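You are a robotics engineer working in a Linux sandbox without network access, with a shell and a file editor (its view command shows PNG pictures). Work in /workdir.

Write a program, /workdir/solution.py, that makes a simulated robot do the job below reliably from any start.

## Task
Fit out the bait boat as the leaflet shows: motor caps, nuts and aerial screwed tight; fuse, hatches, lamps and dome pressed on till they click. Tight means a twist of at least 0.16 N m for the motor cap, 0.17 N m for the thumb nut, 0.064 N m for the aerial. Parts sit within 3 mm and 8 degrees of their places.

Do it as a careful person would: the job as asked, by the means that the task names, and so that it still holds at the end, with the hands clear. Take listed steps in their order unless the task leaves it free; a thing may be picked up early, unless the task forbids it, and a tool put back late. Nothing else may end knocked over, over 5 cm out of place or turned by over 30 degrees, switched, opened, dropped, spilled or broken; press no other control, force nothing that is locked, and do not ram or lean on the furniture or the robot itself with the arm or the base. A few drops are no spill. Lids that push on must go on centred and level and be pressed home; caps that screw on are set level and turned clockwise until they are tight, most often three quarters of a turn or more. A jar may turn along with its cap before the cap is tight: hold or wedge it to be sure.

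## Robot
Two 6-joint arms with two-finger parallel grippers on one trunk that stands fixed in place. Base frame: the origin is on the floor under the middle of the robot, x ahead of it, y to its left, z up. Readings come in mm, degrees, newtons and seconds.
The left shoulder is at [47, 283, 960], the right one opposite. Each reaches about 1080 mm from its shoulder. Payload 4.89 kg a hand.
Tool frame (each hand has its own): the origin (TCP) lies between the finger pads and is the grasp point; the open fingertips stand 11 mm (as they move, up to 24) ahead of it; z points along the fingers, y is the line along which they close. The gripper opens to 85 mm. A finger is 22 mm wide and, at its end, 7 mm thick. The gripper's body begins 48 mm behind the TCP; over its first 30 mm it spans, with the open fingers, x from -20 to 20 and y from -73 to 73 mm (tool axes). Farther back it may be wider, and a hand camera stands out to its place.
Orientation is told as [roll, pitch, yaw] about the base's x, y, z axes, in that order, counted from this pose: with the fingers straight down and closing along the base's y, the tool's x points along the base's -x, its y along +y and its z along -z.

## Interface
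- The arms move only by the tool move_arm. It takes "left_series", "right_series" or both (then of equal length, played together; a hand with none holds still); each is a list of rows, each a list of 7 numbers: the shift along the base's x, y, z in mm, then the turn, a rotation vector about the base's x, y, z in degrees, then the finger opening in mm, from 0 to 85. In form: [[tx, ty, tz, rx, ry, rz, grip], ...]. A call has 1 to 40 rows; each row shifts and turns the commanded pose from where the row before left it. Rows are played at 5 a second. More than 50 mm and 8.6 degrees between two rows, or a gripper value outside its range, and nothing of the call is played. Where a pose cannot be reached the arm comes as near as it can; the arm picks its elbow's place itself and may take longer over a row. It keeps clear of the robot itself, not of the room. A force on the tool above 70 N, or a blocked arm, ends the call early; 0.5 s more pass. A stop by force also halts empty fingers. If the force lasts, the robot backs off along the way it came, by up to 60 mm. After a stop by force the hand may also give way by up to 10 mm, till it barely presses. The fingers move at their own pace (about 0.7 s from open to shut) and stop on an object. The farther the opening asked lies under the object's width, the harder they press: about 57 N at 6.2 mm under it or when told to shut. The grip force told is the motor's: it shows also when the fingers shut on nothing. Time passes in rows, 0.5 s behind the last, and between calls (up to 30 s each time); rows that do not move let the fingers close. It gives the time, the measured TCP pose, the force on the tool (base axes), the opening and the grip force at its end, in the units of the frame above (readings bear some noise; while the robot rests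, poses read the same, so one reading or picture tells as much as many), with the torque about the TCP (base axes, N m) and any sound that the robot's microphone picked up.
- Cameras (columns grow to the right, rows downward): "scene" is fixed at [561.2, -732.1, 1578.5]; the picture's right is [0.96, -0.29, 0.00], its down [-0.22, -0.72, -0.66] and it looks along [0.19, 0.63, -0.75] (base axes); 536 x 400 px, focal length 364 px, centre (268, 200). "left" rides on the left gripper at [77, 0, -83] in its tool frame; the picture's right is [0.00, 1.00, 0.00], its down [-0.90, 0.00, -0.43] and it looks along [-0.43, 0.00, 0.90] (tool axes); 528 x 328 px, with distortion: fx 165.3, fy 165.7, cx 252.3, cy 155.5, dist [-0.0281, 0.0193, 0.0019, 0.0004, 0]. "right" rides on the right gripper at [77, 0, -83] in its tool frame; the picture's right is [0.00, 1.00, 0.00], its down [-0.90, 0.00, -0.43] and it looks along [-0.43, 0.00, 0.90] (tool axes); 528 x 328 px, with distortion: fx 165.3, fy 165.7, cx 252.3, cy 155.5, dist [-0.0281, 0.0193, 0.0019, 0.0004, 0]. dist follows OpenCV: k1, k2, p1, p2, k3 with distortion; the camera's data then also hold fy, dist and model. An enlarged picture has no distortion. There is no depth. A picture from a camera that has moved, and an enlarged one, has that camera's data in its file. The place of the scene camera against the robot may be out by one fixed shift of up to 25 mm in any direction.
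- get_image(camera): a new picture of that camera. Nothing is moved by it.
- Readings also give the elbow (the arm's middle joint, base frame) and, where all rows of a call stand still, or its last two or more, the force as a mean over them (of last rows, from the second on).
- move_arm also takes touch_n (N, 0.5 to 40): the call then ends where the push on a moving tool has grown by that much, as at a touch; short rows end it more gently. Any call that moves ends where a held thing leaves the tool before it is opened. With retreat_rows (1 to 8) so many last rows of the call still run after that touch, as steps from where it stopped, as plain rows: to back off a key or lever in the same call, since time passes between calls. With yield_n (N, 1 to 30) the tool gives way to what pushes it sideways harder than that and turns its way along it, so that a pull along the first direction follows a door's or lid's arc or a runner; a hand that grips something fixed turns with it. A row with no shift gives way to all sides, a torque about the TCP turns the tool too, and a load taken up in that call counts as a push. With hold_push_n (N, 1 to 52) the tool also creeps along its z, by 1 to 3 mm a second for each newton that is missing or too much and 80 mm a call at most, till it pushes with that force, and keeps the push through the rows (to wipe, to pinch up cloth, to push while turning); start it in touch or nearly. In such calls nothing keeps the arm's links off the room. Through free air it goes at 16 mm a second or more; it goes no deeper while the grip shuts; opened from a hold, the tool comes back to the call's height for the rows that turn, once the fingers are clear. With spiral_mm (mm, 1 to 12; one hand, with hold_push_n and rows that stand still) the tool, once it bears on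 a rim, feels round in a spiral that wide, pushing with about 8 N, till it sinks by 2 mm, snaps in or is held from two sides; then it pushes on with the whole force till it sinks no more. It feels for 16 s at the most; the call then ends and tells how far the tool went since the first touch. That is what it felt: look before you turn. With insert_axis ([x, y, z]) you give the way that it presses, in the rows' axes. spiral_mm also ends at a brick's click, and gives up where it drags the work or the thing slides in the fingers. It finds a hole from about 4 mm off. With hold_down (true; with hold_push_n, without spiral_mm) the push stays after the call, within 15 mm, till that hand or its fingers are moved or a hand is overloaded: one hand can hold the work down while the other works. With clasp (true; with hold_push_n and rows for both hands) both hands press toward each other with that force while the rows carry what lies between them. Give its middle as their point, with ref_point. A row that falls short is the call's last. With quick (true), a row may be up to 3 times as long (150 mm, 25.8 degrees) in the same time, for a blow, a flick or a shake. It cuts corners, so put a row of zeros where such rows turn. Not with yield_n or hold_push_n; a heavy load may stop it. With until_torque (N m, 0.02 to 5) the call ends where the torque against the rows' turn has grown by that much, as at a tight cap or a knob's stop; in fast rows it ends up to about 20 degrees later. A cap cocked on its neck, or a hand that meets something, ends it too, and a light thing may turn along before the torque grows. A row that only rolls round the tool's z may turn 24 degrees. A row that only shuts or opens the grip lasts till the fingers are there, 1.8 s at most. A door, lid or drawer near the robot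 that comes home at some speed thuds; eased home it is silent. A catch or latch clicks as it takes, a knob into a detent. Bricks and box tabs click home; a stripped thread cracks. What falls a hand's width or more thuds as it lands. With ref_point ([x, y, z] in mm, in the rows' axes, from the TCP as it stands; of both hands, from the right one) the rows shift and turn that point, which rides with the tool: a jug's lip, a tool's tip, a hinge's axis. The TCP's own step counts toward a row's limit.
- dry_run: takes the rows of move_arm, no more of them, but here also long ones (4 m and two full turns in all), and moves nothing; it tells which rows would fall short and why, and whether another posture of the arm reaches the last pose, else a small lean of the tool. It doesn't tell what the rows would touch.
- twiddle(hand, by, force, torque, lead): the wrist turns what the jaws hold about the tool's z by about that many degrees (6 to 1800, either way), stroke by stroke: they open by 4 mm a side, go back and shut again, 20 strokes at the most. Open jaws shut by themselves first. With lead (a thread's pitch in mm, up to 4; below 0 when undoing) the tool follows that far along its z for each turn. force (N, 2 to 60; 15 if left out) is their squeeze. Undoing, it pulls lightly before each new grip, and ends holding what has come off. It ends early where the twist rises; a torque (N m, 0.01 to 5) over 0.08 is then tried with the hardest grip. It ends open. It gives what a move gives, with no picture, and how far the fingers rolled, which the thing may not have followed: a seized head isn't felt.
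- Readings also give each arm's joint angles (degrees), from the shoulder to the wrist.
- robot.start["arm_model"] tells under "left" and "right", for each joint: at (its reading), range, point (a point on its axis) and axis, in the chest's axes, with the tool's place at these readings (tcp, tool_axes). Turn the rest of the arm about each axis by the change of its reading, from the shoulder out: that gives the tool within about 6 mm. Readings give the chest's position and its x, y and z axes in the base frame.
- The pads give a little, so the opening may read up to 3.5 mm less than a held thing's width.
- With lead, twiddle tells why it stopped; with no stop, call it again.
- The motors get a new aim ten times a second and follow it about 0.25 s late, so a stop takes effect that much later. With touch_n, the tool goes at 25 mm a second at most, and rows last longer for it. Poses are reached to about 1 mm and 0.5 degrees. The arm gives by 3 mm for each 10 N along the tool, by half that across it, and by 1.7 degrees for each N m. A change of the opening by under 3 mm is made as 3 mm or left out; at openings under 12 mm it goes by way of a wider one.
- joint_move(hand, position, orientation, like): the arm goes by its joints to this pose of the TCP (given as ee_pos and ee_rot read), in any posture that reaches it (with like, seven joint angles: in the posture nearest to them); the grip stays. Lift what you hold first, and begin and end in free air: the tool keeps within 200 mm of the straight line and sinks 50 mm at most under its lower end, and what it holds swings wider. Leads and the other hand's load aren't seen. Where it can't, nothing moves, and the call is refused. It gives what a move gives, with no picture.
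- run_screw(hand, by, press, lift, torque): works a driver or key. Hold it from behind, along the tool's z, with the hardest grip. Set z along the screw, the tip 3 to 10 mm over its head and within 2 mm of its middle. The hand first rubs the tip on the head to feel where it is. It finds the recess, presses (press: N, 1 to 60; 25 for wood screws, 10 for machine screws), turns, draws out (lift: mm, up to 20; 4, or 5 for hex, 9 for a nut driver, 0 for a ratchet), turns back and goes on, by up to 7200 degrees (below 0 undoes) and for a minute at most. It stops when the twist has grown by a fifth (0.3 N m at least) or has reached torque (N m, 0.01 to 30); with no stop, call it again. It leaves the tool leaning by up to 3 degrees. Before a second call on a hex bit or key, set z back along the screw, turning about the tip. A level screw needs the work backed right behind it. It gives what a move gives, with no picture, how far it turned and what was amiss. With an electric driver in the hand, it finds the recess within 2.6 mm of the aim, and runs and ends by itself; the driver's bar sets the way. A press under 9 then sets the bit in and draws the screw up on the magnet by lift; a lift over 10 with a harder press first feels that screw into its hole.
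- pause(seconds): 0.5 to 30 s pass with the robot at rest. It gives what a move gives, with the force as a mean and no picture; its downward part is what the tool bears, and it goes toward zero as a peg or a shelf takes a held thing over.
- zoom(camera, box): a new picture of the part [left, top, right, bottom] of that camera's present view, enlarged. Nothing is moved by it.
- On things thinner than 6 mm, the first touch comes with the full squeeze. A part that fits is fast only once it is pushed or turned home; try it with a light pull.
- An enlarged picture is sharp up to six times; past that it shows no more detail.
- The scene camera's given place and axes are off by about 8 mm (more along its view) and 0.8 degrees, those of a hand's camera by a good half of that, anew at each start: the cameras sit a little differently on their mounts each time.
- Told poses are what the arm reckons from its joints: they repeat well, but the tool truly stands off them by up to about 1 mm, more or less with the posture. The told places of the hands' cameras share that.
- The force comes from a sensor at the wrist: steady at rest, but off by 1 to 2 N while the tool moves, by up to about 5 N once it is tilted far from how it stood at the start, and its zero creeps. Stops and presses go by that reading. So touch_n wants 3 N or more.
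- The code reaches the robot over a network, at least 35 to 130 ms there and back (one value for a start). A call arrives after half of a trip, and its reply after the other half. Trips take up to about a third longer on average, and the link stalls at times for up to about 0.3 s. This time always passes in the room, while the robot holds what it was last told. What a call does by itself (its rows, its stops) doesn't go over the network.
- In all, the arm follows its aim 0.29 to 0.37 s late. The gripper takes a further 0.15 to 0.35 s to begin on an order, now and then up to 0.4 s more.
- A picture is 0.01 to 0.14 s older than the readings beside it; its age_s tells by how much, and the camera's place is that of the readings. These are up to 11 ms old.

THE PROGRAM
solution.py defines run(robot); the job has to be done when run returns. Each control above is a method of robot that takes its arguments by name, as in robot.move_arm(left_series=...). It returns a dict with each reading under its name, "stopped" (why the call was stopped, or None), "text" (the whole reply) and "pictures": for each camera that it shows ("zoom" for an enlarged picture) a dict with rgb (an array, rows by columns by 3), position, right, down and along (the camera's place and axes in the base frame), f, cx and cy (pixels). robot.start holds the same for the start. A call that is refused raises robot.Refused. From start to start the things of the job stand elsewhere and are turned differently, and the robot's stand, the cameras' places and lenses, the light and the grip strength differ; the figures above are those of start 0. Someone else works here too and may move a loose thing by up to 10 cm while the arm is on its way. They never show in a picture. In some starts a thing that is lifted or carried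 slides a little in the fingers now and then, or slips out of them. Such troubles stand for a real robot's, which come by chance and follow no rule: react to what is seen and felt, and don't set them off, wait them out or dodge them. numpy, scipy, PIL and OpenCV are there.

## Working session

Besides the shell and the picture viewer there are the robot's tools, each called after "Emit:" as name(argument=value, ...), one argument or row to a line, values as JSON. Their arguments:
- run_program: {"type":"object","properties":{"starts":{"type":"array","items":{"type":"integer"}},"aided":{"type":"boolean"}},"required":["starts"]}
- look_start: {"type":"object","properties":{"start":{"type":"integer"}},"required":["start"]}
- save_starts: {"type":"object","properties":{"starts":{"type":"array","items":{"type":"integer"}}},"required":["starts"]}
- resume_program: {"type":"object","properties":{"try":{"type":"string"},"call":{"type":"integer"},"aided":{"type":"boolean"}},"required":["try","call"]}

Start 0 reads:
time: 0.0
left_ee_pos: [618.7, 233.0, 1070.7]
left_ee_rot: [-0.1, 0.1, -0.2]
left_force: [0.0, 0.0, 0.0]
left_torque: [0.0, 0.0, 0.0]
left_grip_width: 85.2
left_grasp_force: 0.0
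left_joint angles: [5.3, 11.8, 0.0, 87.4, 99.2, 89.9, 5.1]
left_elbow: [146.2, 405.0, 1376.2]
right_ee_pos: [515.3, -308.6, 1108.4]
right_ee_rot: [0.0, 0.0, 0.0]
right_force: [0.0, 0.0, 0.0]
right_torque: [0.0, 0.0, 0.0]
right_grip_width: 85.2
right_grasp_force: 0.2
right_joint angles: [-2.9, -5.6, 0.0, 100.3, 94.7, 90.0, -2.9]
right_elbow: [19.1, -410.9, 1382.9]
chest position: [-0.1, 0.1, 959.9]
chest axes: [[1.0, 0.0, 0.0], [0.0, 1.0, 0.0], [0.0, 0.0, 1.0]]
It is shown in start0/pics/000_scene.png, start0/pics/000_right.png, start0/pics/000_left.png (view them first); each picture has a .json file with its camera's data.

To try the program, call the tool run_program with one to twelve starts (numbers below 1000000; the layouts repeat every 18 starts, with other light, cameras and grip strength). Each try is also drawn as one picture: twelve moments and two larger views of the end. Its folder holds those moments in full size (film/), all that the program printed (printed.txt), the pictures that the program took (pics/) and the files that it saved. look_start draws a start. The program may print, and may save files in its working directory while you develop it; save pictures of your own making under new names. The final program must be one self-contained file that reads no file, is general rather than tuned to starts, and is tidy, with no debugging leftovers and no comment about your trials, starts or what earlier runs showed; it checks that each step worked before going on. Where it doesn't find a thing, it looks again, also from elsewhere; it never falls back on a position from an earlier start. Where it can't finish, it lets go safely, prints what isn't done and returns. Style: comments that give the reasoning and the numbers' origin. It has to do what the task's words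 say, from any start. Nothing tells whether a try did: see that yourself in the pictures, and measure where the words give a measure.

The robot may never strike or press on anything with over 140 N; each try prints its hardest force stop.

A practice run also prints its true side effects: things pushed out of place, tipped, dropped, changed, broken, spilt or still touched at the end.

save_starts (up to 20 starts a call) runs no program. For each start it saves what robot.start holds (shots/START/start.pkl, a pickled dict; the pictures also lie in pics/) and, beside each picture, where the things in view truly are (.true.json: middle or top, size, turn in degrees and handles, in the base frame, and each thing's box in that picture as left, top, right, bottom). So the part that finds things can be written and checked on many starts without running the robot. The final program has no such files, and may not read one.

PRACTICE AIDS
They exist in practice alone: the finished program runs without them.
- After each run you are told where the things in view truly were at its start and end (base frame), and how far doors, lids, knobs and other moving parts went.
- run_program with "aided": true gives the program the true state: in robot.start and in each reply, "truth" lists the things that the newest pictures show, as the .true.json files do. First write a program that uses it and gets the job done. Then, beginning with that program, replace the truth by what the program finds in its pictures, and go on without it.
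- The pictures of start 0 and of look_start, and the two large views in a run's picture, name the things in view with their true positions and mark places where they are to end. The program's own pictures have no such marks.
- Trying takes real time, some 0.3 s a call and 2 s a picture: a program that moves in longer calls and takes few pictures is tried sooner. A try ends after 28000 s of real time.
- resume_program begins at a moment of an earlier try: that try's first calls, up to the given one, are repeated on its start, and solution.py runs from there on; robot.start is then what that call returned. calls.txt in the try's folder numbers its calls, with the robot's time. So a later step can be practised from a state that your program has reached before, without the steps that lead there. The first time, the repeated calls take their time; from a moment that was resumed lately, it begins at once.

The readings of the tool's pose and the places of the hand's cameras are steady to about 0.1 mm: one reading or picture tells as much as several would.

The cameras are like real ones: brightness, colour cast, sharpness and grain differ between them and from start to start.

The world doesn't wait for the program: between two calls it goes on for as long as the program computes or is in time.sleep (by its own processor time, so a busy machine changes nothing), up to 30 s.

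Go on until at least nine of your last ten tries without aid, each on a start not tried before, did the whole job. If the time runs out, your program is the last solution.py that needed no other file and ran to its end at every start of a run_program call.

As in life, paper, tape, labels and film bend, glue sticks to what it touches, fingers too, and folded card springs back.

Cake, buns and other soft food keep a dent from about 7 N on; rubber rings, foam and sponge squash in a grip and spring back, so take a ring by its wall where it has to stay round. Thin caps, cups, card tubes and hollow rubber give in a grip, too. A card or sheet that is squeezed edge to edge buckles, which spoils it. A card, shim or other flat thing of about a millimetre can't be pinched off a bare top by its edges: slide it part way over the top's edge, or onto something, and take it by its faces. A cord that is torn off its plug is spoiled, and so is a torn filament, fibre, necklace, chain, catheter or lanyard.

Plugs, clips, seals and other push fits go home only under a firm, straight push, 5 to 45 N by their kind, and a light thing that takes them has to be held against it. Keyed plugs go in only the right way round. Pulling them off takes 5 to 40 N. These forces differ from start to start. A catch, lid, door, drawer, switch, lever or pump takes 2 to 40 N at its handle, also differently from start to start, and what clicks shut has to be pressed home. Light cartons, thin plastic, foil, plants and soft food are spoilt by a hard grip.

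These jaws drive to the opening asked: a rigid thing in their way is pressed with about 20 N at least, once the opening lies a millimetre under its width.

```bash
cd /workdir; ls -laR . | head -50; cat start0/pics/*.json; nproc; free -g; python3 -c "import sys,cv2,scipy,numpy;print(sys.version,cv2.__version__,scipy.__version__,numpy.__version__)"
```

```text
.:
total 16
drwxr-xr-x  4 agent agent 4096 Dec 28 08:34 .
drwxr-xr-x 22 root  root  4096 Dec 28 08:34 ..
drwxr-xr-x  2 agent agent 4096 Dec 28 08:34 pics
drwxr-xr-x  3 agent agent 4096 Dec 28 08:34 start0

./pics:
total 8
drwxr-xr-x 2 agent agent 4096 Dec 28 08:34 .
drwxr-xr-x 4 agent agent 4096 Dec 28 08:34 ..

./start0:
total 12
drwxr-xr-x 3 agent agent 4096 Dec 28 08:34 .
drwxr-xr-x 4 agent agent 4096 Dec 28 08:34 ..
drwxr-xr-x 2 agent agent 4096 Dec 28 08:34 pics

./start0/pics:
total 896
drwxr-xr-x 2 agent agent   4096 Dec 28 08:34 .
drwxr-xr-x 3 agent agent   4096 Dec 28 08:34 ..
-rw-r--r-- 1 agent agent    273 Jan  1  1970 000_left.json
-rw-r--r-- 1 agent agent 233706 Jan  1  1970 000_left.png
-rw-r--r-- 1 agent agent    272 Jan  1  1970 000_right.json
-rw-r--r-- 1 agent agent 281717 Jan  1  1970 000_right.png
-rw-r--r-- 1 agent agent    196 Jan  1  1970 000_scene.json
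-rw-r--r-- 1 agent agent 375919 Jan  1  1970 000_scene.png
{"position": [542.2, 232.5, 1155.1], "right": [0.0041, 1.0, -0.0009], "down": [0.9036, -0.0033, 0.4284], "along": [0.4284, -0.0026, -0.9036], "f": 165.3, "cx": 252.3, "cy": 155.5, "fy": 165.7, "dist": [-0.0281, 0.0193, 0.0019, 0.0004, 0], "model": "radial", "age_s": 0.052}{"position": [439.1, -308.2, 1192.5], "right": [0.0007, 1.0, 0.0008], "down": [0.9032, -0.0009, 0.4292], "along": [0.4292, 0.0004, -0.9032], "f": 165.3, "cx": 252.3, "cy": 155.5, "fy": 165.7, "dist": [-0.0281, 0.0193, 0.0019, 0.0004, 0], "model": "radial", "age_s": 0.023}{"position": [561.2, -732.1, 1578.5], "right": [0.9576, -0.2881, 0.0], "down": [-0.2171, -0.7216, -0.6574], "along": [0.1894, 0.6295, -0.7535], "f": 363.8, "cx": 268.0, "cy": 200.0, "age_s": 0.05}2
               total        used        free      shared  buff/cache   available
Mem:               3           0           3           0           0           3
Swap:              0           0           0
3.13.15 (main, Aug  5 2026, 12:25:43) [GCC 15.3.0] 4.12.0 1.16.1 2.3.5
```

View /workdir/start0/pics/000_scene.png

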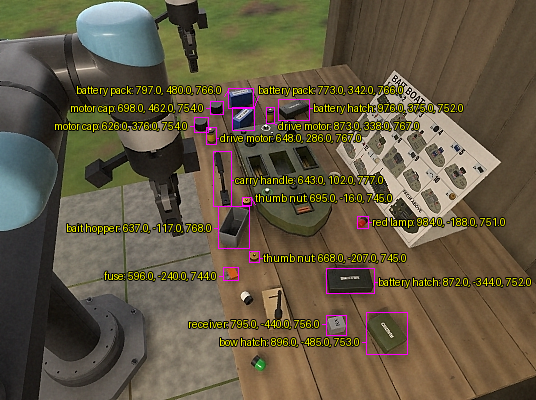

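View /workdir/start0/pics/000_right.png

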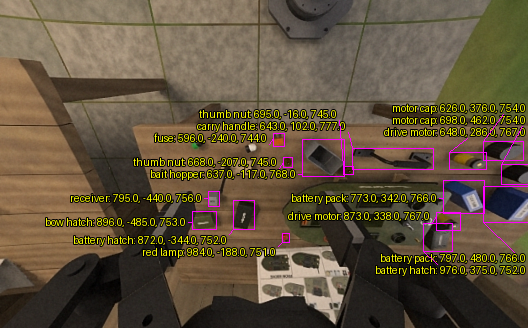

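View /workdir/start0/pics/000_left.png

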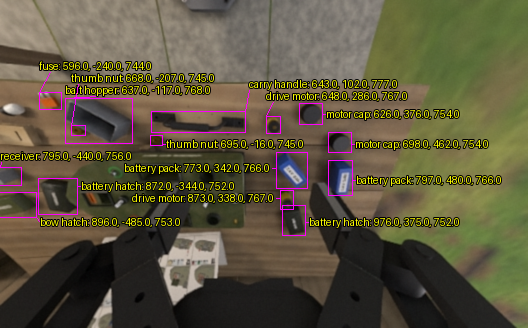

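Emit:
save_starts(
  starts=[0,1,2,3,4,5,6,7,8,9,10,11,12,13,14,15,16,17],
)

```text
shots/0: start.pkl, pics/000_scene.true.json, pics/000_right.true.json, pics/000_left.true.json
shots/1: start.pkl, pics/000_scene.true.json, pics/000_right.true.json, pics/000_left.true.json
shots/2: start.pkl, pics/000_scene.true.json, pics/000_right.true.json, pics/000_left.true.json
shots/3: start.pkl, pics/000_scene.true.json, pics/000_right.true.json, pics/000_left.true.json
shots/4: start.pkl, pics/000_scene.true.json, pics/000_right.true.json, pics/000_left.true.json
shots/5: start.pkl, pics/000_scene.true.json, pics/000_right.true.json, pics/000_left.true.json
shots/6: start.pkl, pics/000_scene.true.json, pics/000_right.true.json, pics/000_left.true.json
shots/7: start.pkl, pics/000_scene.true.json, pics/000_right.true.json, pics/000_left.true.json
shots/8: start.pkl, pics/000_scene.true.json, pics/000_right.true.json, pics/000_left.true.json
shots/9: start.pkl, pics/000_scene.true.json, pics/000_right.true.json, pics/000_left.true.json
shots/10: start.pkl, pics/000_scene.true.json, pics/000_right.true.json, pics/000_left.true.json
shots/11: start.pkl, pics/000_scene.true.json, pics/000_right.true.json, pics/000_left.true.json
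shots/12: start.pkl, pics/000_scene.true.json, pics/000_right.true.json, pics/000_left.true.json
shots/13: start.pkl, pics/000_scene.true.json, pics/000_right.true.json, pics/000_left.true.json
shots/14: start.pkl, pics/000_scene.true.json, pics/000_right.true.json, pics/000_left.true.json
shots/15: start.pkl, pics/000_scene.true.json, pics/000_right.true.json, pics/000_left.true.json
shots/16: start.pkl, pics/000_scene.true.json, pics/000_right.true.json, pics/000_left.true.json
shots/17: start.pkl, pics/000_scene.true.json, pics/000_right.true.json, pics/000_left.true.json
```

Emit:
look_start(
  start=1,
)

```text
time: 0.0
left_ee_pos: [543.6, 137.6, 1044.2]
left_ee_rot: [-0.1, 0.0, 0.1]
left_force: [0.0, 0.0, 0.0]
left_torque: [0.0, 0.0, 0.0]
left_grip_width: 85.2
left_grasp_force: 0.1
left_joint angles: [16.4, 8.5, 0.0, 95.4, 103.9, 89.9, 16.5]
left_elbow: [117.9, 396.2, 1380.1]
right_ee_pos: [626.1, -284.3, 1027.7]
right_ee_rot: [0.0, 0.0, 0.0]
right_force: [0.0, 0.0, 0.0]
right_torque: [0.0, 0.0, 0.0]
right_grip_width: 85.2
right_grasp_force: 0.0
right_joint angles: [0.2, 12.1, 0.0, 93.6, 105.7, 90.0, 0.2]
right_elbow: [148.8, -413.2, 1376.0]
chest position: [-0.1, 0.2, 960.1]
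chest axes: [[1.0, -0.0004, 0.0], [0.0004, 1.0, 0.0], [0.0, 0.0, 1.0]]
pictures: runs/002_start1/pics/000_scene.png, runs/002_start1/pics/000_right.png, runs/002_start1/pics/000_left.png
```

```bash
cd /workdir; ls -R shots/0 runs; cat shots/0/pics/000_scene.true.json; python3 -c "
import pickle
s=pickle.load(open('shots/0/start.pkl','rb'))
for k,v in s.items():
    if k!='pictures': print(k, v)
for k,v in s['pictures'].items(): print(k, {a:(b if a!='rgb' else b.shape) for a,b in v.items()})
"
```

```text
runs:
002_start1

runs/002_start1:
pics

runs/002_start1/pics:
000_left.json
000_left.png
000_right.json
000_right.png
000_scene.json
000_scene.png

shots/0:
pics
start.pkl

shots/0/pics:
000_left.json
000_left.png
000_left.true.json
000_right.json
000_right.png
000_right.true.json
000_scene.json
000_scene.png
000_scene.true.json
{"time_s": 0.0, "things": [{"name": "drive motor", "centre": [648.0, 286.0, 767.0], "size": [28.0, 28.0, 55.0], "yaw": -141.0, "tilt": 0, "foot_top_z": [740.0, 795.0], "box": [206, 127, 216, 144]}, {"name": "battery pack", "centre": [773.0, 342.0, 766.0], "size": [85.0, 34.0, 52.0], "yaw": 41.0, "tilt": 0, "foot_top_z": [740.0, 792.0], "box": [232, 107, 254, 130]}, {"name": "drive motor", "centre": [873.0, 338.0, 767.0], "size": [28.0, 28.0, 55.0], "yaw": 73.0, "tilt": 0, "foot_top_z": [740.0, 795.0], "box": [266, 107, 274, 123]}, {"name": "battery pack", "centre": [797.0, 480.0, 766.0], "size": [85.0, 34.0, 52.0], "yaw": -175.0, "tilt": 0, "foot_top_z": [740.0, 792.0], "box": [228, 88, 253, 108]}, {"name": "receiver", "centre": [795.0, -440.0, 756.0], "size": [26.0, 34.0, 32.0], "yaw": 87.0, "tilt": 0, "foot_top_z": [740.0, 772.0], "box": [326, 315, 346, 335]}, {"name": "bait hopper", "centre": [637.0, -117.0, 768.0], "size": [96.0, 52.0, 56.0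], "yaw": 55.0, "tilt": 0, "foot_top_z": [740.0, 796.0], "box": [218, 206, 249, 248]}, {"name": "carry handle", "centre": [643.0, 102.0, 777.0], "size": [228.0, 24.0, 75.0], "yaw": -94.0, "tilt": 0, "foot_top_z": [740.0, 815.0], "box": [213, 151, 231, 206]}, {"name": "motor cap", "centre": [698.0, 462.0, 754.0], "size": [46.0, 46.0, 29.0], "yaw": 157.0, "tilt": 0, "foot_top_z": [740.0, 769.0], "box": [210, 101, 223, 114]}, {"name": "battery hatch", "centre": [976.0, 375.0, 752.0], "size": [106.0, 54.0, 25.0], "yaw": -163.0, "tilt": 0, "foot_top_z": [740.0, 765.0], "box": [278, 99, 309, 120]}, {"name": "thumb nut", "centre": [695.0, -16.0, 745.0], "size": [25.0, 25.0, 11.0], "yaw": -101.0, "tilt": 0, "foot_top_z": [740.0, 751.0], "box": [242, 197, 251, 205]}, {"name": "motor cap", "centre": [626.0, 376.0, 754.0], "size": [46.0, 46.0, 29.0], "yaw": -66.0, "tilt": 0, "foot_top_z": [740.0, 769.0], "box": [194, 117, 208, 132]}, {"name": "battery hatch", "centre": [872.0, -344.0, 752.0], "size": [106.0, 54.0, 25.0], "yaw": -14.0, "tilt": 0, "foot_top_z": [740.0, 765.0], "box": [326, 268, 374, 293]}, {"name": "thumb nut", "centre": [668.0, -207.0, 745.0], "size": [25.0, 25.0, 11.0], "yaw": 82.0, "tilt": 0, "foot_top_z": [740.0, 751.0], "box": [249, 251, 259, 262]}, {"name": "fuse", "centre": [596.0, -240.0, 744.0], "size": [9.0, 29.0, 32.0], "yaw": -172.0, "tilt": 90, "foot_top_z": [740.0, 749.0], "box": [223, 267, 238, 280]}, {"name": "bow hatch", "centre": [896.0, -485.0, 753.0], "size": [72.0, 56.0, 26.0], "yaw": 100.0, "tilt": 0, "foot_top_z": [740.0, 766.0], "box": [366, 312, 407, 354]}, {"name": "red lamp", "centre": [984.0, -188.0, 751.0], "size": [22.0, 22.0, 29.0], "yaw": -146.0, "tilt": 93, "foot_top_z": [739.0, 762.0], "box": [357, 216, 368, 228]}]}stopped None
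text time: 0.0
left_ee_pos: [618.7, 233.0, 1070.7]
left_ee_rot: [-0.1, 0.1, -0.2]
left_force: [0.0, 0.0, 0.0]
left_torque: [0.0, 0.0, 0.0]
left_grip_width: 85.2
left_grasp_force: 0.0
left_joint angles: [5.3, 11.8, 0.0, 87.4, 99.2, 89.9, 5.1]
left_elbow: [146.2, 405.0, 1376.2]
right_ee_pos: [515.3, -308.6, 1108.4]
right_ee_rot: [0.0, 0.0, 0.0]
right_force: [0.0, 0.0, 0.0]
right_torque: [0.0, 0.0, 0.0]
right_grip_width: 85.2
right_grasp_force: 0.2
right_joint angles: [-2.9, -5.6, 0.0, 100.3, 94.7, 90.0, -2.9]
right_elbow: [19.1, -410.9, 1382.9]
chest position: [-0.1, 0.1, 959.9]
chest axes: [[1.0, 0.0, 0.0], [0.0, 1.0, 0.0], [0.0, 0.0, 1.0]]
time 0.0
left_ee_pos [618.7, 233.0, 1070.7]
left_ee_rot [-0.1, 0.1, -0.2]
left_force [0.0, 0.0, 0.0]
left_torque [0.0, 0.0, 0.0]
left_grip_width 85.2
left_grasp_force 0.0
left_joint angles [5.3, 11.8, 0.0, 87.4, 99.2, 89.9, 5.1]
left_elbow [146.2, 405.0, 1376.2]
right_ee_pos [515.3, -308.6, 1108.4]
right_ee_rot [0.0, 0.0, 0.0]
right_force [0.0, 0.0, 0.0]
right_torque [0.0, 0.0, 0.0]
right_grip_width 85.2
right_grasp_force 0.2
right_joint angles [-2.9, -5.6, 0.0, 100.3, 94.7, 90.0, -2.9]
right_elbow [19.1, -410.9, 1382.9]
chest position [-0.1, 0.1, 959.9]
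chest axes [[1.0, 0.0, 0.0], [0.0, 1.0, 0.0], [0.0, 0.0, 1.0]]
arm_model {'left': {'at': [5.33, 11.82, 0.0, 87.45, 99.21, 89.93, 5.14], 'range': [[-170.0, 170.0], [-95.0, 112.0], [0.0, 0.0], [2.0, 164.0], [-66.0, 273.0], [-170.0, 170.0], [-175.0, 175.0]], 'point': [[60.0, 420.0, 0.0], [47.2, 282.6, 0.0], [47.2, 282.6, 0.0], [146.1, 404.9, 416.0], [531.3, 369.0, 352.8], [519.5, 242.5, 352.8], [618.9, 233.1, 252.7]], 'axis': [[0.0, 0.0, -1.0], [0.093, 0.9957, 0.0], [0.0, 0.0, 0.0], [0.093, 0.9957, 0.0], [-0.093, -0.9957, 0.0], [0.9957, -0.093, -0.0011], [0.0012, 0.0011, 1.0]], 'slides': [False, False, False, False, False, False, False], 'tcp': [618.7, 232.9, 110.7], 'tool_axes': [[-1.0, 0.0034, 0.0012], [0.0034, 1.0, -0.0011], [-0.0012, -0.0011, -1.0]]}, 'right': {'at': [-2.88, -5.58, 0.0, 100.32, 94.71, 89.99, -2.88], 'range': [[-170.0, 170.0], [-95.0, 112.0], [0.0, 0.0], [2.0, 164.0], [-66.0, 273.0], [-170.0, 170.0], [-175.0, 175.0]], 'point': [[60.0, -420.0, 0.0], [66.9, -282.2, 0.0], [66.9, -282.2, 0.0], [19.1, -410.9, 423.0], [409.3, -430.6, 390.6], [415.6, -303.8, 390.6], [515.5, -308.8, 290.5]], 'axis': [[0.0, 0.0, 1.0], [0.0503, 0.9987, 0.0], [0.0, 0.0, 0.0], [0.0503, 0.9987, 0.0], [-0.0503, -0.9987, 0.0], [-0.9987, 0.0503, 0.0005], [-0.0005, 0.0003, -1.0]], 'slides': [False, False, False, False, False, False, False], 'tcp': [515.4, -308.7, 148.5], 'tool_axes': [[-1.0, 0.0001, 0.0005], [0.0001, 1.0, 0.0003], [-0.0005, 0.0003, -1.0]]}}
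scene {'position': array([ 561.2, -732.1, 1578.5]), 'right': array([ 0.9576, -0.2881,  0.    ]), 'down': array([-0.2171, -0.7216, -0.6574]), 'along': array([ 0.1894,  0.6295, -0.7535]), 'f': 363.8, 'cx': 268.0, 'cy': 200.0, 'age_s': 0.05, 'rgb': (400, 536, 3)}
right {'position': array([ 439.1, -308.2, 1192.5]), 'right': array([7.e-04, 1.e+00, 8.e-04]), 'down': array([ 9.032e-01, -9.000e-04,  4.292e-01]), 'along': array([ 4.292e-01,  4.000e-04, -9.032e-01]), 'f': 165.3, 'cx': 252.3, 'cy': 155.5, 'fy': 165.7, 'dist': array([-0.0281,  0.0193,  0.0019,  0.0004,  0.    ]), 'model': 'radial', 'age_s': 0.023, 'rgb': (328, 528, 3)}
left {'position': array([ 542.2,  232.5, 1155.1]), 'right': array([ 4.1e-03,  1.0e+00, -9.0e-04]), 'down': array([ 0.9036, -0.0033,  0.4284]), 'along': array([ 0.4284, -0.0026, -0.9036]), 'f': 165.3, 'cx': 252.3, 'cy': 155.5, 'fy': 165.7, 'dist': array([-0.0281,  0.0193,  0.0019,  0.0004,  0.    ]), 'model': 'radial', 'age_s': 0.052, 'rgb': (328, 528, 3)}
```

View /workdir/runs/002_start1/pics/000_scene.png

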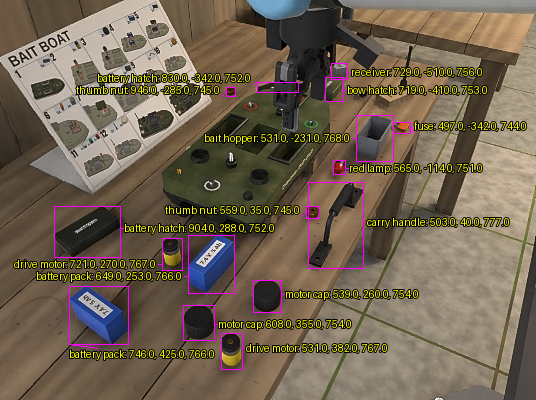

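```bash
cd /workdir; mkdir -p v; cat > mont.py <<'E'
import sys
from PIL import Image
def mont(files,out,cols=3,scale=1):
    ims=[Image.open(f).convert('RGB') for f in files]
    ims=[i.resize((int(i.width*scale),int(i.height*scale)),Image.LANCZOS) for i in ims]
    w=max(i.width for i in ims);h=max(i.height for i in ims)
    rows=(len(ims)+cols-1)//cols
    M=Image.new('RGB',(w*cols,h*rows))
    for k,i in enumerate(ims): M.paste(i,((k%cols)*w,(k//cols)*h))
    M.save(out)
if __name__=='__main__':
    mont(sys.argv[4:],sys.argv[1],int(sys.argv[2]),float(sys.argv[3]))
E
python3 mont.py v/a.png 3 1 shots/{0..8}/pics/000_scene.png; python3 mont.py v/b.png 3 1 shots/{9..17}/pics/000_scene.png
python3 - <<'E'
import pickle,json
for i in range(18):
    s=pickle.load(open(f'shots/{i}/start.pkl','rb'))
    p=s['pictures']
    print(i,s['left_ee_pos'],s['right_ee_pos'],s['chest position'],p['scene']['position'],p['scene']['f'],p['scene']['rgb'].shape,p['left']['f'],p['left']['rgb'].shape,p['left'].get('dist'),p['left']['position']-s['left_ee_pos'],p['left']['along'], p['right']['f'])
E
```

```text
0 [618.7, 233.0, 1070.7] [515.3, -308.6, 1108.4] [-0.1, 0.1, 959.9] [ 561.2 -732.1 1578.5] 363.8 (400, 536, 3) 165.3 (328, 528, 3) [-0.0281  0.0193  0.0019  0.0004  0.    ] [-76.5  -0.5  84.4] [ 0.4284 -0.0026 -0.9036] 165.3
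1 [543.6, 137.6, 1044.2] [626.1, -284.3, 1027.7] [-0.1, 0.2, 960.1] [ 300.4  693.2 1438.3] 494.7 (400, 536, 3) 165.3 (328, 528, 3) [-0.0281  0.0193  0.0019  0.0004  0.    ] [-76.7  -0.6  83.2] [ 0.4294 -0.0012 -0.9031] 165.3
2 [544.2, 134.4, 1026.6] [514.5, -222.0, 1045.3] [-0.1, 0.1, 960.1] [ 173.6  575.4 2025.1] 535.0 (400, 536, 3) 165.3 (328, 528, 3) [-0.0281  0.0193  0.0019  0.0004  0.    ] [-76.3  -0.3  84.3] [ 0.4302 -0.0014 -0.9027] 165.3
3 [507.8, 237.5, 1078.3] [598.4, -201.2, 1079.1] [0.0, -0.2, 960.1] [ 395.8 -887.1 1897.1] 520.4 (400, 536, 3) 165.3 (328, 528, 3) [-0.0281  0.0193  0.0019  0.0004  0.    ] [-76.4  -0.5  84.4] [ 0.4316 -0.0018 -0.9021] 165.3
4 [527.3, 323.7, 1028.2] [636.5, -277.3, 1107.7] [-0.0, 0.0, 960.1] [ 440.8  312.9 1888.2] 439.6 (400, 536, 3) 165.3 (328, 528, 3) [-0.0281  0.0193  0.0019  0.0004  0.    ] [-76.6  -0.5  84.2] [ 4.311e-01 -1.000e-04 -9.023e-01] 165.3
5 [548.8, 110.3, 1046.2] [498.6, -256.2, 1099.9] [0.0, 0.1, 959.9] [ 344.8  699.7 2058.4] 505.2 (400, 536, 3) 165.3 (328, 528, 3) [-0.0281  0.0193  0.0019  0.0004  0.    ] [-77.2   0.2  84.3] [ 4.268e-01 -7.000e-04 -9.043e-01] 165.3
6 [568.2, 211.5, 1088.7] [678.6, -416.2, 1056.5] [0.0, 0.0, 960.0] [ 429.  -224.8 1898.8] 429.2 (400, 536, 3) 165.3 (328, 528, 3) [-0.0281  0.0193  0.0019  0.0004  0.    ] [-76.1  -0.1  84.2] [ 0.431   0.0013 -0.9023] 165.3
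7 [594.8, 221.4, 1113.1] [508.0, -237.3, 1126.7] [0.0, -0.1, 960.0] [ 437.2 -173.4 1921.7] 419.9 (400, 536, 3) 165.3 (328, 528, 3) [-0.0281  0.0193  0.0019  0.0004  0.    ] [-77.6   0.4  84.5] [ 0.4302 -0.0015 -0.9027] 165.3
8 [544.0, 133.9, 1129.1] [537.6, -319.9, 1108.2] [0.0, 0.1, 959.8] [-146.5 -903.4 2133.2] 549.5 (400, 536, 3) 165.3 (328, 528, 3) [-0.0281  0.0193  0.0019  0.0004  0.    ] [-77.4   0.1  84.5] [ 4.323e-01 -8.000e-04 -9.017e-01] 165.3
9 [532.6, 174.4, 1076.8] [514.8, -221.3, 1131.1] [-0.1, -0.1, 959.9] [ 235.5 1096.1 1688.2] 532.1 (400, 536, 3) 165.3 (328, 528, 3) [-0.0281  0.0193  0.0019  0.0004  0.    ] [-77.3   0.6  84.3] [ 4.311e-01 -3.000e-04 -9.023e-01] 165.3
10 [555.5, 360.9, 1052.1] [608.2, -235.3, 1024.8] [-0.2, -0.0, 960.0] [ 562.9  362.9 1892.6] 446.3 (400, 536, 3) 165.3 (328, 528, 3) [-0.0281  0.0193  0.0019  0.0004  0.    ] [-77.4   0.8  84.3] [ 4.293e-01 -2.000e-04 -9.032e-01] 165.3
11 [622.7, 144.5, 1038.7] [658.4, -457.3, 1076.0] [-0.1, -0.1, 959.8] [   82.5 -1040.8  2310.4] 549.5 (400, 536, 3) 165.3 (328, 528, 3) [-0.0281  0.0193  0.0019  0.0004  0.    ] [-76.4   0.1  84.1] [ 4.305e-01 -4.000e-04 -9.026e-01] 165.3
12 [526.3, 192.6, 1113.7] [492.1, -332.9, 1049.7] [0.0, 0.0, 960.0] [ 397.5 -644.  1760.6] 309.0 (400, 536, 3) 165.3 (328, 528, 3) [-0.0281  0.0193  0.0019  0.0004  0.    ] [-76.5   0.6  84.2] [ 0.4315  0.0017 -0.9022] 165.3
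13 [596.7, 175.5, 1030.3] [674.0, -322.0, 1045.3] [-0.1, 0.1, 959.9] [ 234.7 1051.6 2257.3] 549.5 (400, 536, 3) 165.3 (328, 528, 3) [-0.0281  0.0193  0.0019  0.0004  0.    ] [-76.3  -0.1  84.6] [ 4.300e-01  1.000e-04 -9.029e-01] 165.3
14 [532.7, 175.0, 1049.6] [505.5, -318.4, 1035.6] [0.1, -0.0, 960.0] [  41.1  836.6 2317.2] 549.5 (400, 536, 3) 165.3 (328, 528, 3) [-0.0281  0.0193  0.0019  0.0004  0.    ] [-77.6  -0.5  84.3] [ 4.314e-01  2.000e-04 -9.022e-01] 165.3
15 [521.2, 206.2, 1108.9] [591.4, -204.0, 1099.5] [-0.0, -0.2, 960.0] [   80.6 -1034.9  2175.6] 549.5 (400, 536, 3) 165.3 (328, 528, 3) [-0.0281  0.0193  0.0019  0.0004  0.    ] [-77.4   0.7  83.9] [ 0.4311 -0.002  -0.9023] 165.3
16 [528.4, 187.6, 1125.7] [614.9, -379.9, 1072.8] [0.0, 0.0, 959.9] [ 762.4 -864.6 1424.6] 410.8 (400, 536, 3) 165.3 (328, 528, 3) [-0.0281  0.0193  0.0019  0.0004  0.    ] [-77.8   0.4  85. ] [ 4.298e-01  8.000e-04 -9.029e-01] 165.3
17 [572.4, 172.4, 1096.7] [600.4, -294.3, 1127.8] [0.0, 0.1, 960.0] [  348.1 -1095.9  1612.5] 549.5 (400, 536, 3) 165.3 (328, 528, 3) [-0.0281  0.0193  0.0019  0.0004  0.    ] [-76.4   0.   84.2] [ 0.43   -0.0022 -0.9028] 165.3
```

View /workdir/v/a.png

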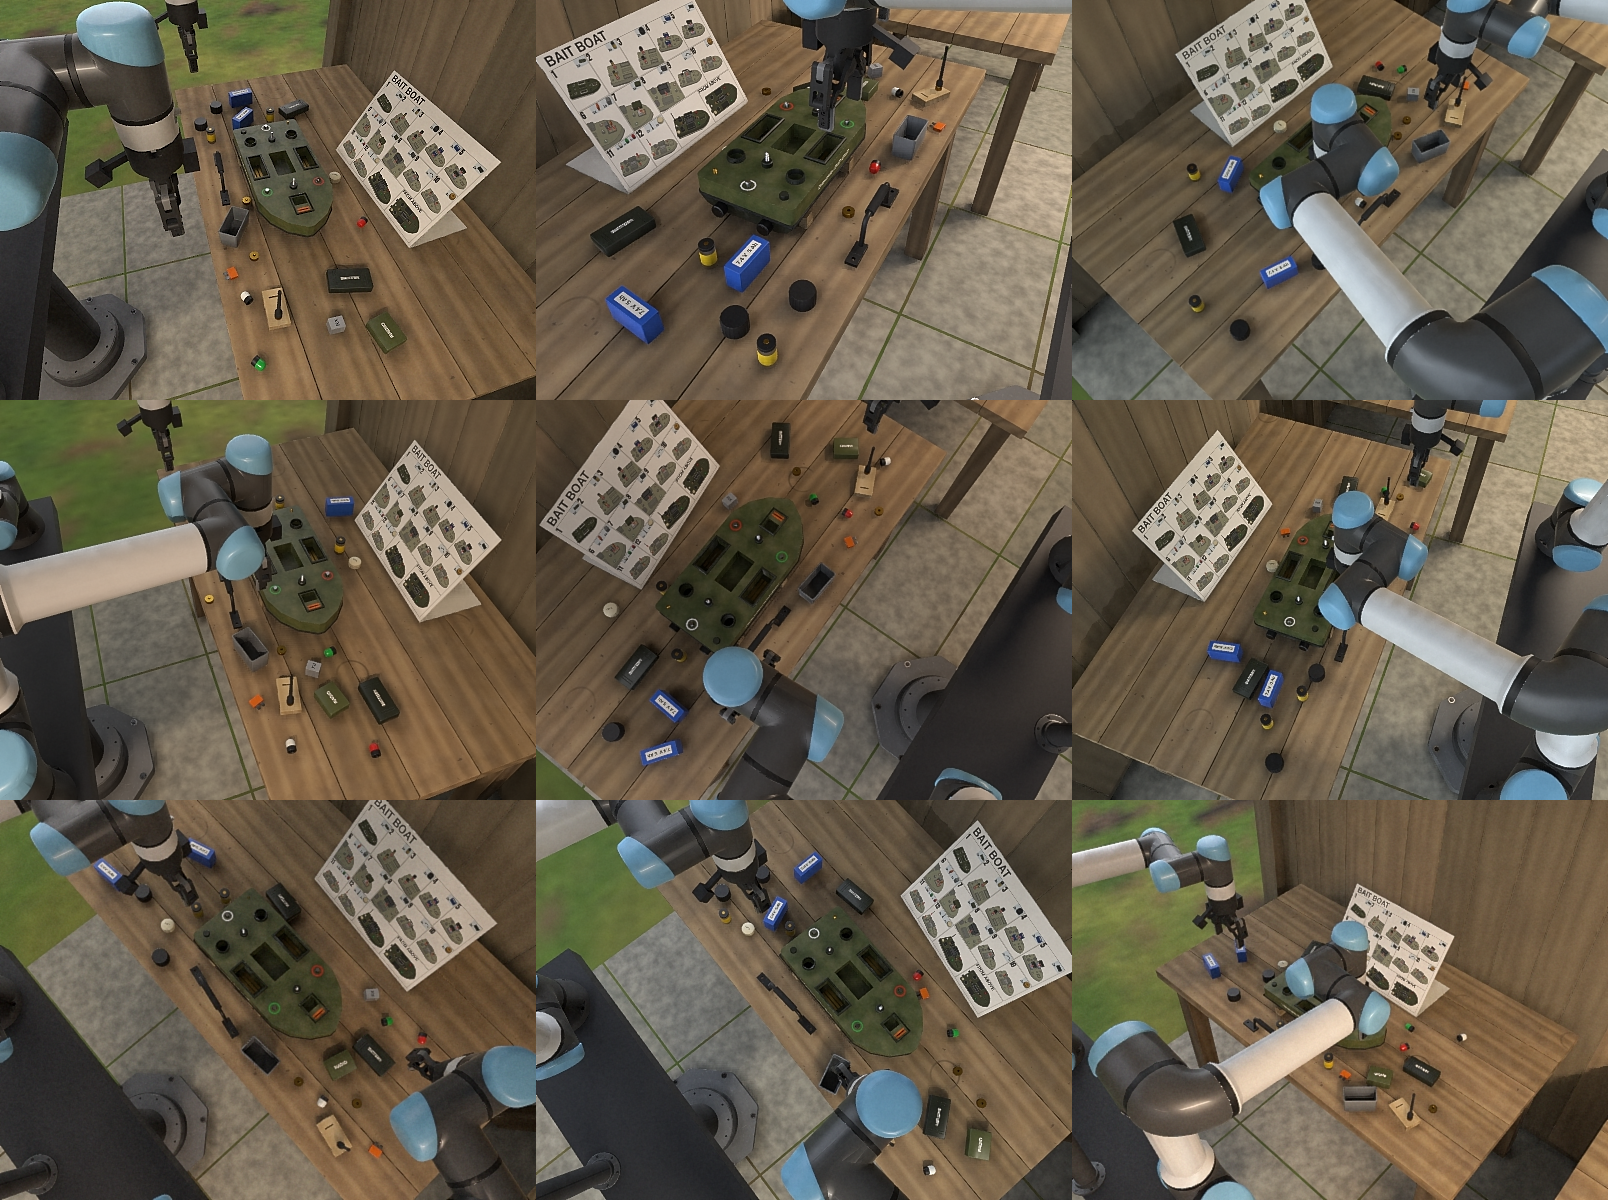

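View /workdir/v/b.png

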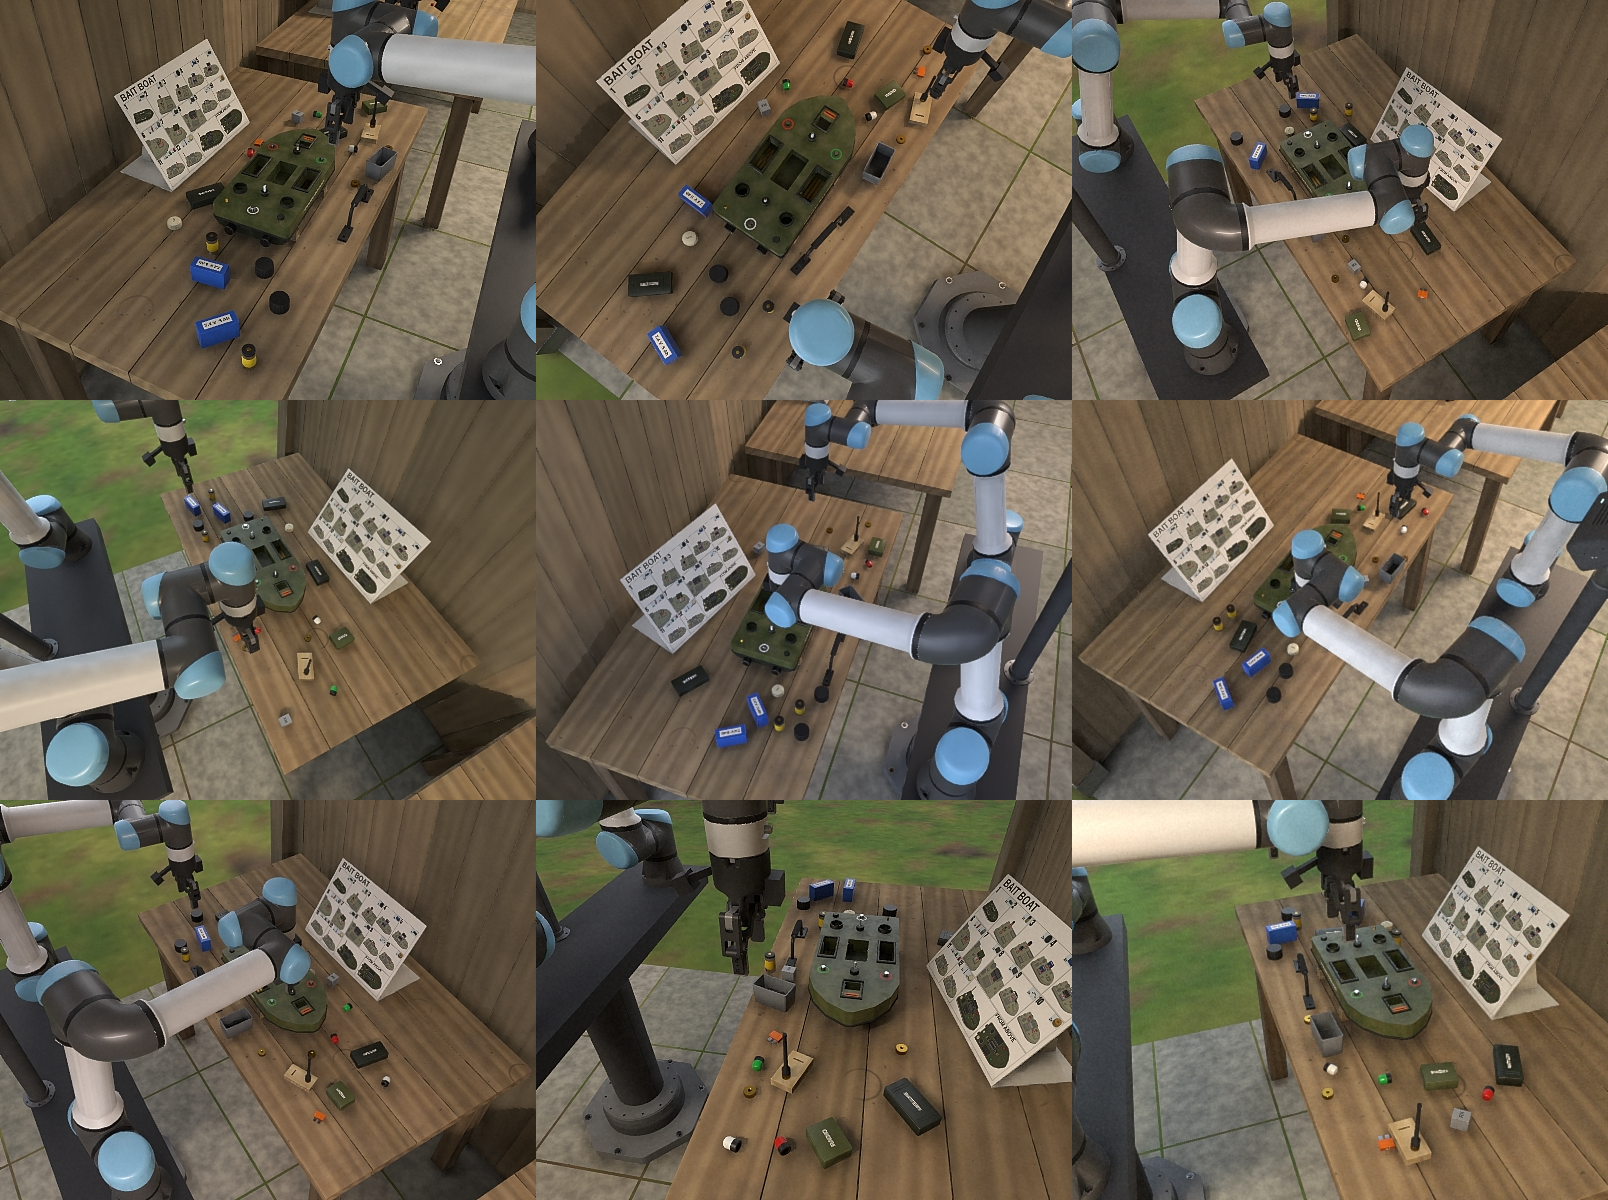

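```bash
cd /workdir; cat > solution.py <<'E'
import numpy as np, json
from PIL import Image
def run(robot):
    s=robot.start
    print(s.keys())
    for t in s['truth']: print(t)
    def z(cam,box,name):
        r=robot.zoom(camera=cam,box=box)
        p=r['pictures']['zoom']
        print(name,p['rgb'].shape,{k:v for k,v in p.items() if k!='rgb'}); print(r['text'])
        Image.fromarray(p['rgb']).save(name+'.png')
    z('scene',[0,0,240,200],'leaf')
    z('scene',[0,30,90,110],'l1')
    z('scene',[60,10,150,90],'l2')
    z('scene',[110,0,200,80],'l3')
    z('scene',[40,100,130,180],'l4')
    z('scene',[100,60,190,140],'l5')
    z('scene',[150,60,350,240],'boat')
E
```

```text
(no output)
```

Emit:
run_program(
  starts=[1],
  aided=true,
)

```text
start 1: the program ran to its end; ended at 2 s after 7 calls; force stops 0; side effects: none; picture: runs/003_start1/film.png
truly, at the start (base frame, mm): drive motor middle [721.0, 270.0, 767.0], turned -104.0 degrees; battery pack middle [649.0, 253.0, 766.0], turned -93.0 degrees; drive motor middle [531.0, 382.0, 767.0], turned 22.0 degrees; battery pack middle [746.0, 425.0, 766.0], turned -7.0 degrees; receiver middle [729.0, -510.0, 756.0], turned 142.0 degrees; bait hopper middle [531.0, -231.0, 768.0], turned 90.0 degrees; carry handle middle [503.0, 40.0, 777.0], turned -89.0 degrees; motor cap middle [539.0, 260.0, 754.0], turned -109.0 degrees; battery hatch middle [904.0, 288.0, 752.0], turned -103.0 degrees; thumb nut middle [946.0, -285.0, 745.0], turned 78.0 degrees; motor cap middle [608.0, 355.0, 754.0], turned 16.0 degrees; battery hatch middle [830.0, -342.0, 752.0], turned -120.0 degrees; thumb nut middle [559.0, 35.0, 745.0], turned 65.0 degrees; fuse middle [497.0, -342.0, 744.0],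 turned -8.0 degrees; bow hatch middle [719.0, -410.0, 753.0], turned -90.0 degrees; red lamp middle [565.0, -114.0, 751.0], turned 99.0 degrees
truly, at the end (base frame, mm): drive motor middle [721.0, 270.0, 767.0], turned -104.0 degrees; battery pack middle [649.0, 253.0, 766.0], turned -93.0 degrees; drive motor middle [531.0, 382.0, 767.0], turned 22.0 degrees; battery pack middle [746.0, 425.0, 766.0], turned -7.0 degrees; receiver middle [729.0, -510.0, 756.0], turned 142.0 degrees; bait hopper middle [531.0, -231.0, 768.0], turned 90.0 degrees; carry handle middle [503.0, 40.0, 777.0], turned -89.0 degrees; motor cap middle [539.0, 260.0, 754.0], turned -109.0 degrees; battery hatch middle [904.0, 288.0, 752.0], turned -103.0 degrees; thumb nut middle [946.0, -285.0, 745.0], turned 78.0 degrees; motor cap middle [608.0, 355.0, 754.0], turned 16.0 degrees; battery hatch middle [830.0, -342.0, 752.0], turned -120.0 degrees; thumb nut middle [559.0, 35.0, 745.0], turned 65.0 degrees; fuse middle [497.0, -342.0, 744.0], turned -8.0 degrees; bow hatch middle [719.0, -410.0, 753.0], turned -90.0 degrees; red lamp middle [565.0, -114.0, 751.0], turned 99.0 degrees
'name': 'fuse', 'centre': [497.0, -342.0, 744.0], 'size': [9.0, 29.0, 32.0], 'yaw': -8.0, 'tilt': 90, 'foot_top_z': [740.0, 749.0]}
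{'name': 'bow hatch', 'centre': [719.0, -410.0, 753.0], 'size': [72.0, 56.0, 26.0], 'yaw': -90.0, 'tilt': 0, 'foot_top_z': [740.0, 766.0]}
{'name': 'red lamp', 'centre': [565.0, -114.0, 751.0], 'size': [22.0, 22.0, 29.0], 'yaw': 99.0, 'tilt': 93, 'foot_top_z': [739.0, 762.0]}
leaf (400, 536, 3) {'position': array([ 300.4,  693.2, 1438.3]), 'right': array([-0.8691, -0.4946,  0.    ]), 'down': array([-0.3333,  0.5857, -0.7388]), 'along': array([ 0.3654, -0.6422, -0.6739]), 'f': 989.5, 'cx': 536.0, 'cy': 400.0, 'age_s': 0.069}
2.00 times; it has an f, cx and cy of its own
l1 (400, 536, 3) {'position': array([ 300.4,  693.2, 1438.3]), 'right': array([-0.8691, -0.4946,  0.    ]), 'down': array([-0.3333,  0.5857, -0.7388]), 'along': array([ 0.3654, -0.6422, -0.6739]), 'f': 2473.7, 'cx': 1340.0, 'cy': 850.0, 'age_s': 0.09}
5.00 times; it has an f, cx and cy of its own
l2 (400, 536, 3) {'position': array([ 300.4,  693.2, 1438.3]), 'right': array([-0.8691, -0.4946,  0.    ]), 'down': array([-0.3333,  0.5857, -0.7388]), 'along': array([ 0.3654, -0.6422, -0.6739]), 'f': 2473.7, 'cx': 1083.0, 'cy': 950.0, 'age_s': 0.111}
5.00 times; it has an f, cx and cy of its own
l3 (400, 536, 3) {'position': array([ 300.4,  693.2, 1438.3]), 'right': array([-0.8691, -0.4946,  0.    ]), 'down': array([-0.3333,  0.5857, -0.7388]), 'along': array([ 0.3654, -0.6422, -0.6739]), 'f': 2473.7, 'cx': 833.0, 'cy': 1000.0, 'age_s': 0.085}
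5.00 times; it has an f, cx and cy of its own
l4 (400, 536, 3) {'position': array([ 300.4,  693.2, 1438.3]), 'right': array([-0.8691, -0.4946,  0.    ]), 'down': array([-0.3333,  0.5857, -0.7388]), 'along': array([ 0.3654, -0.6422, -0.6739]), 'f': 2473.7, 'cx': 1183.0, 'cy': 500.0, 'age_s': 0.049}
5.00 times; it has an f, cx and cy of its own
l5 (400, 536, 3) {'position': array([ 300.4,  693.2, 1438.3]), 'right': array([-0.8691, -0.4946,  0.    ]), 'down': array([-0.3333,  0.5857, -0.7388]), 'along': array([ 0.3654, -0.6422, -0.6739]), 'f': 2473.7, 'cx': 883.0, 'cy': 700.0, 'age_s': 0.07}
5.00 times; it has an f, cx and cy of its own
boat (400, 536, 3) {'position': array([ 300.4,  693.2, 1438.3]), 'right': array([-0.8691, -0.4946,  0.    ]), 'down': array([-0.3333,  0.5857, -0.7388]), 'along': array([ 0.3654, -0.6422, -0.6739]), 'f': 1099.4, 'cx': 308.0, 'cy': 311.1, 'age_s': 0.101}
2.22 times; it has an f, cx and cy of its own
```

```bash
cd /workdir; ls -R runs/003_start1; cat runs/003_start1/calls.txt; python3 mont.py v/a.png 3 1 runs/003_start1/{leaf,l1,l2,l3,l4,l5,boat}.png
```

```text
runs/003_start1:
boat.png
calls.txt
film
film.png
l1.png
l2.png
l3.png
l4.png
l5.png
leaf.png
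pics
printed.txt
solution.py

runs/003_start1/film:
00_0s.png
01_0s.png
02_0s.png
03_0s.png
04_0s.png
05_0s.png
06_2s.png
07_2s.png
08_2s.png
09_2s.png
10_2s.png
11_2s.png

runs/003_start1/pics:
000_left.json
000_left.png
000_right.json
000_right.png
000_scene.json
000_scene.png
001_zoom.json
001_zoom.png
002_zoom.json
002_zoom.png
003_zoom.json
003_zoom.png
004_zoom.json
004_zoom.png
005_zoom.json
005_zoom.png
006_zoom.json
006_zoom.png
007_zoom.json
007_zoom.png
1 0.1 s zoom
2 0.3 s zoom
3 0.5 s zoom
4 0.8 s zoom
5 1.0 s zoom
6 1.2 s zoom
7 1.4 s zoom
```

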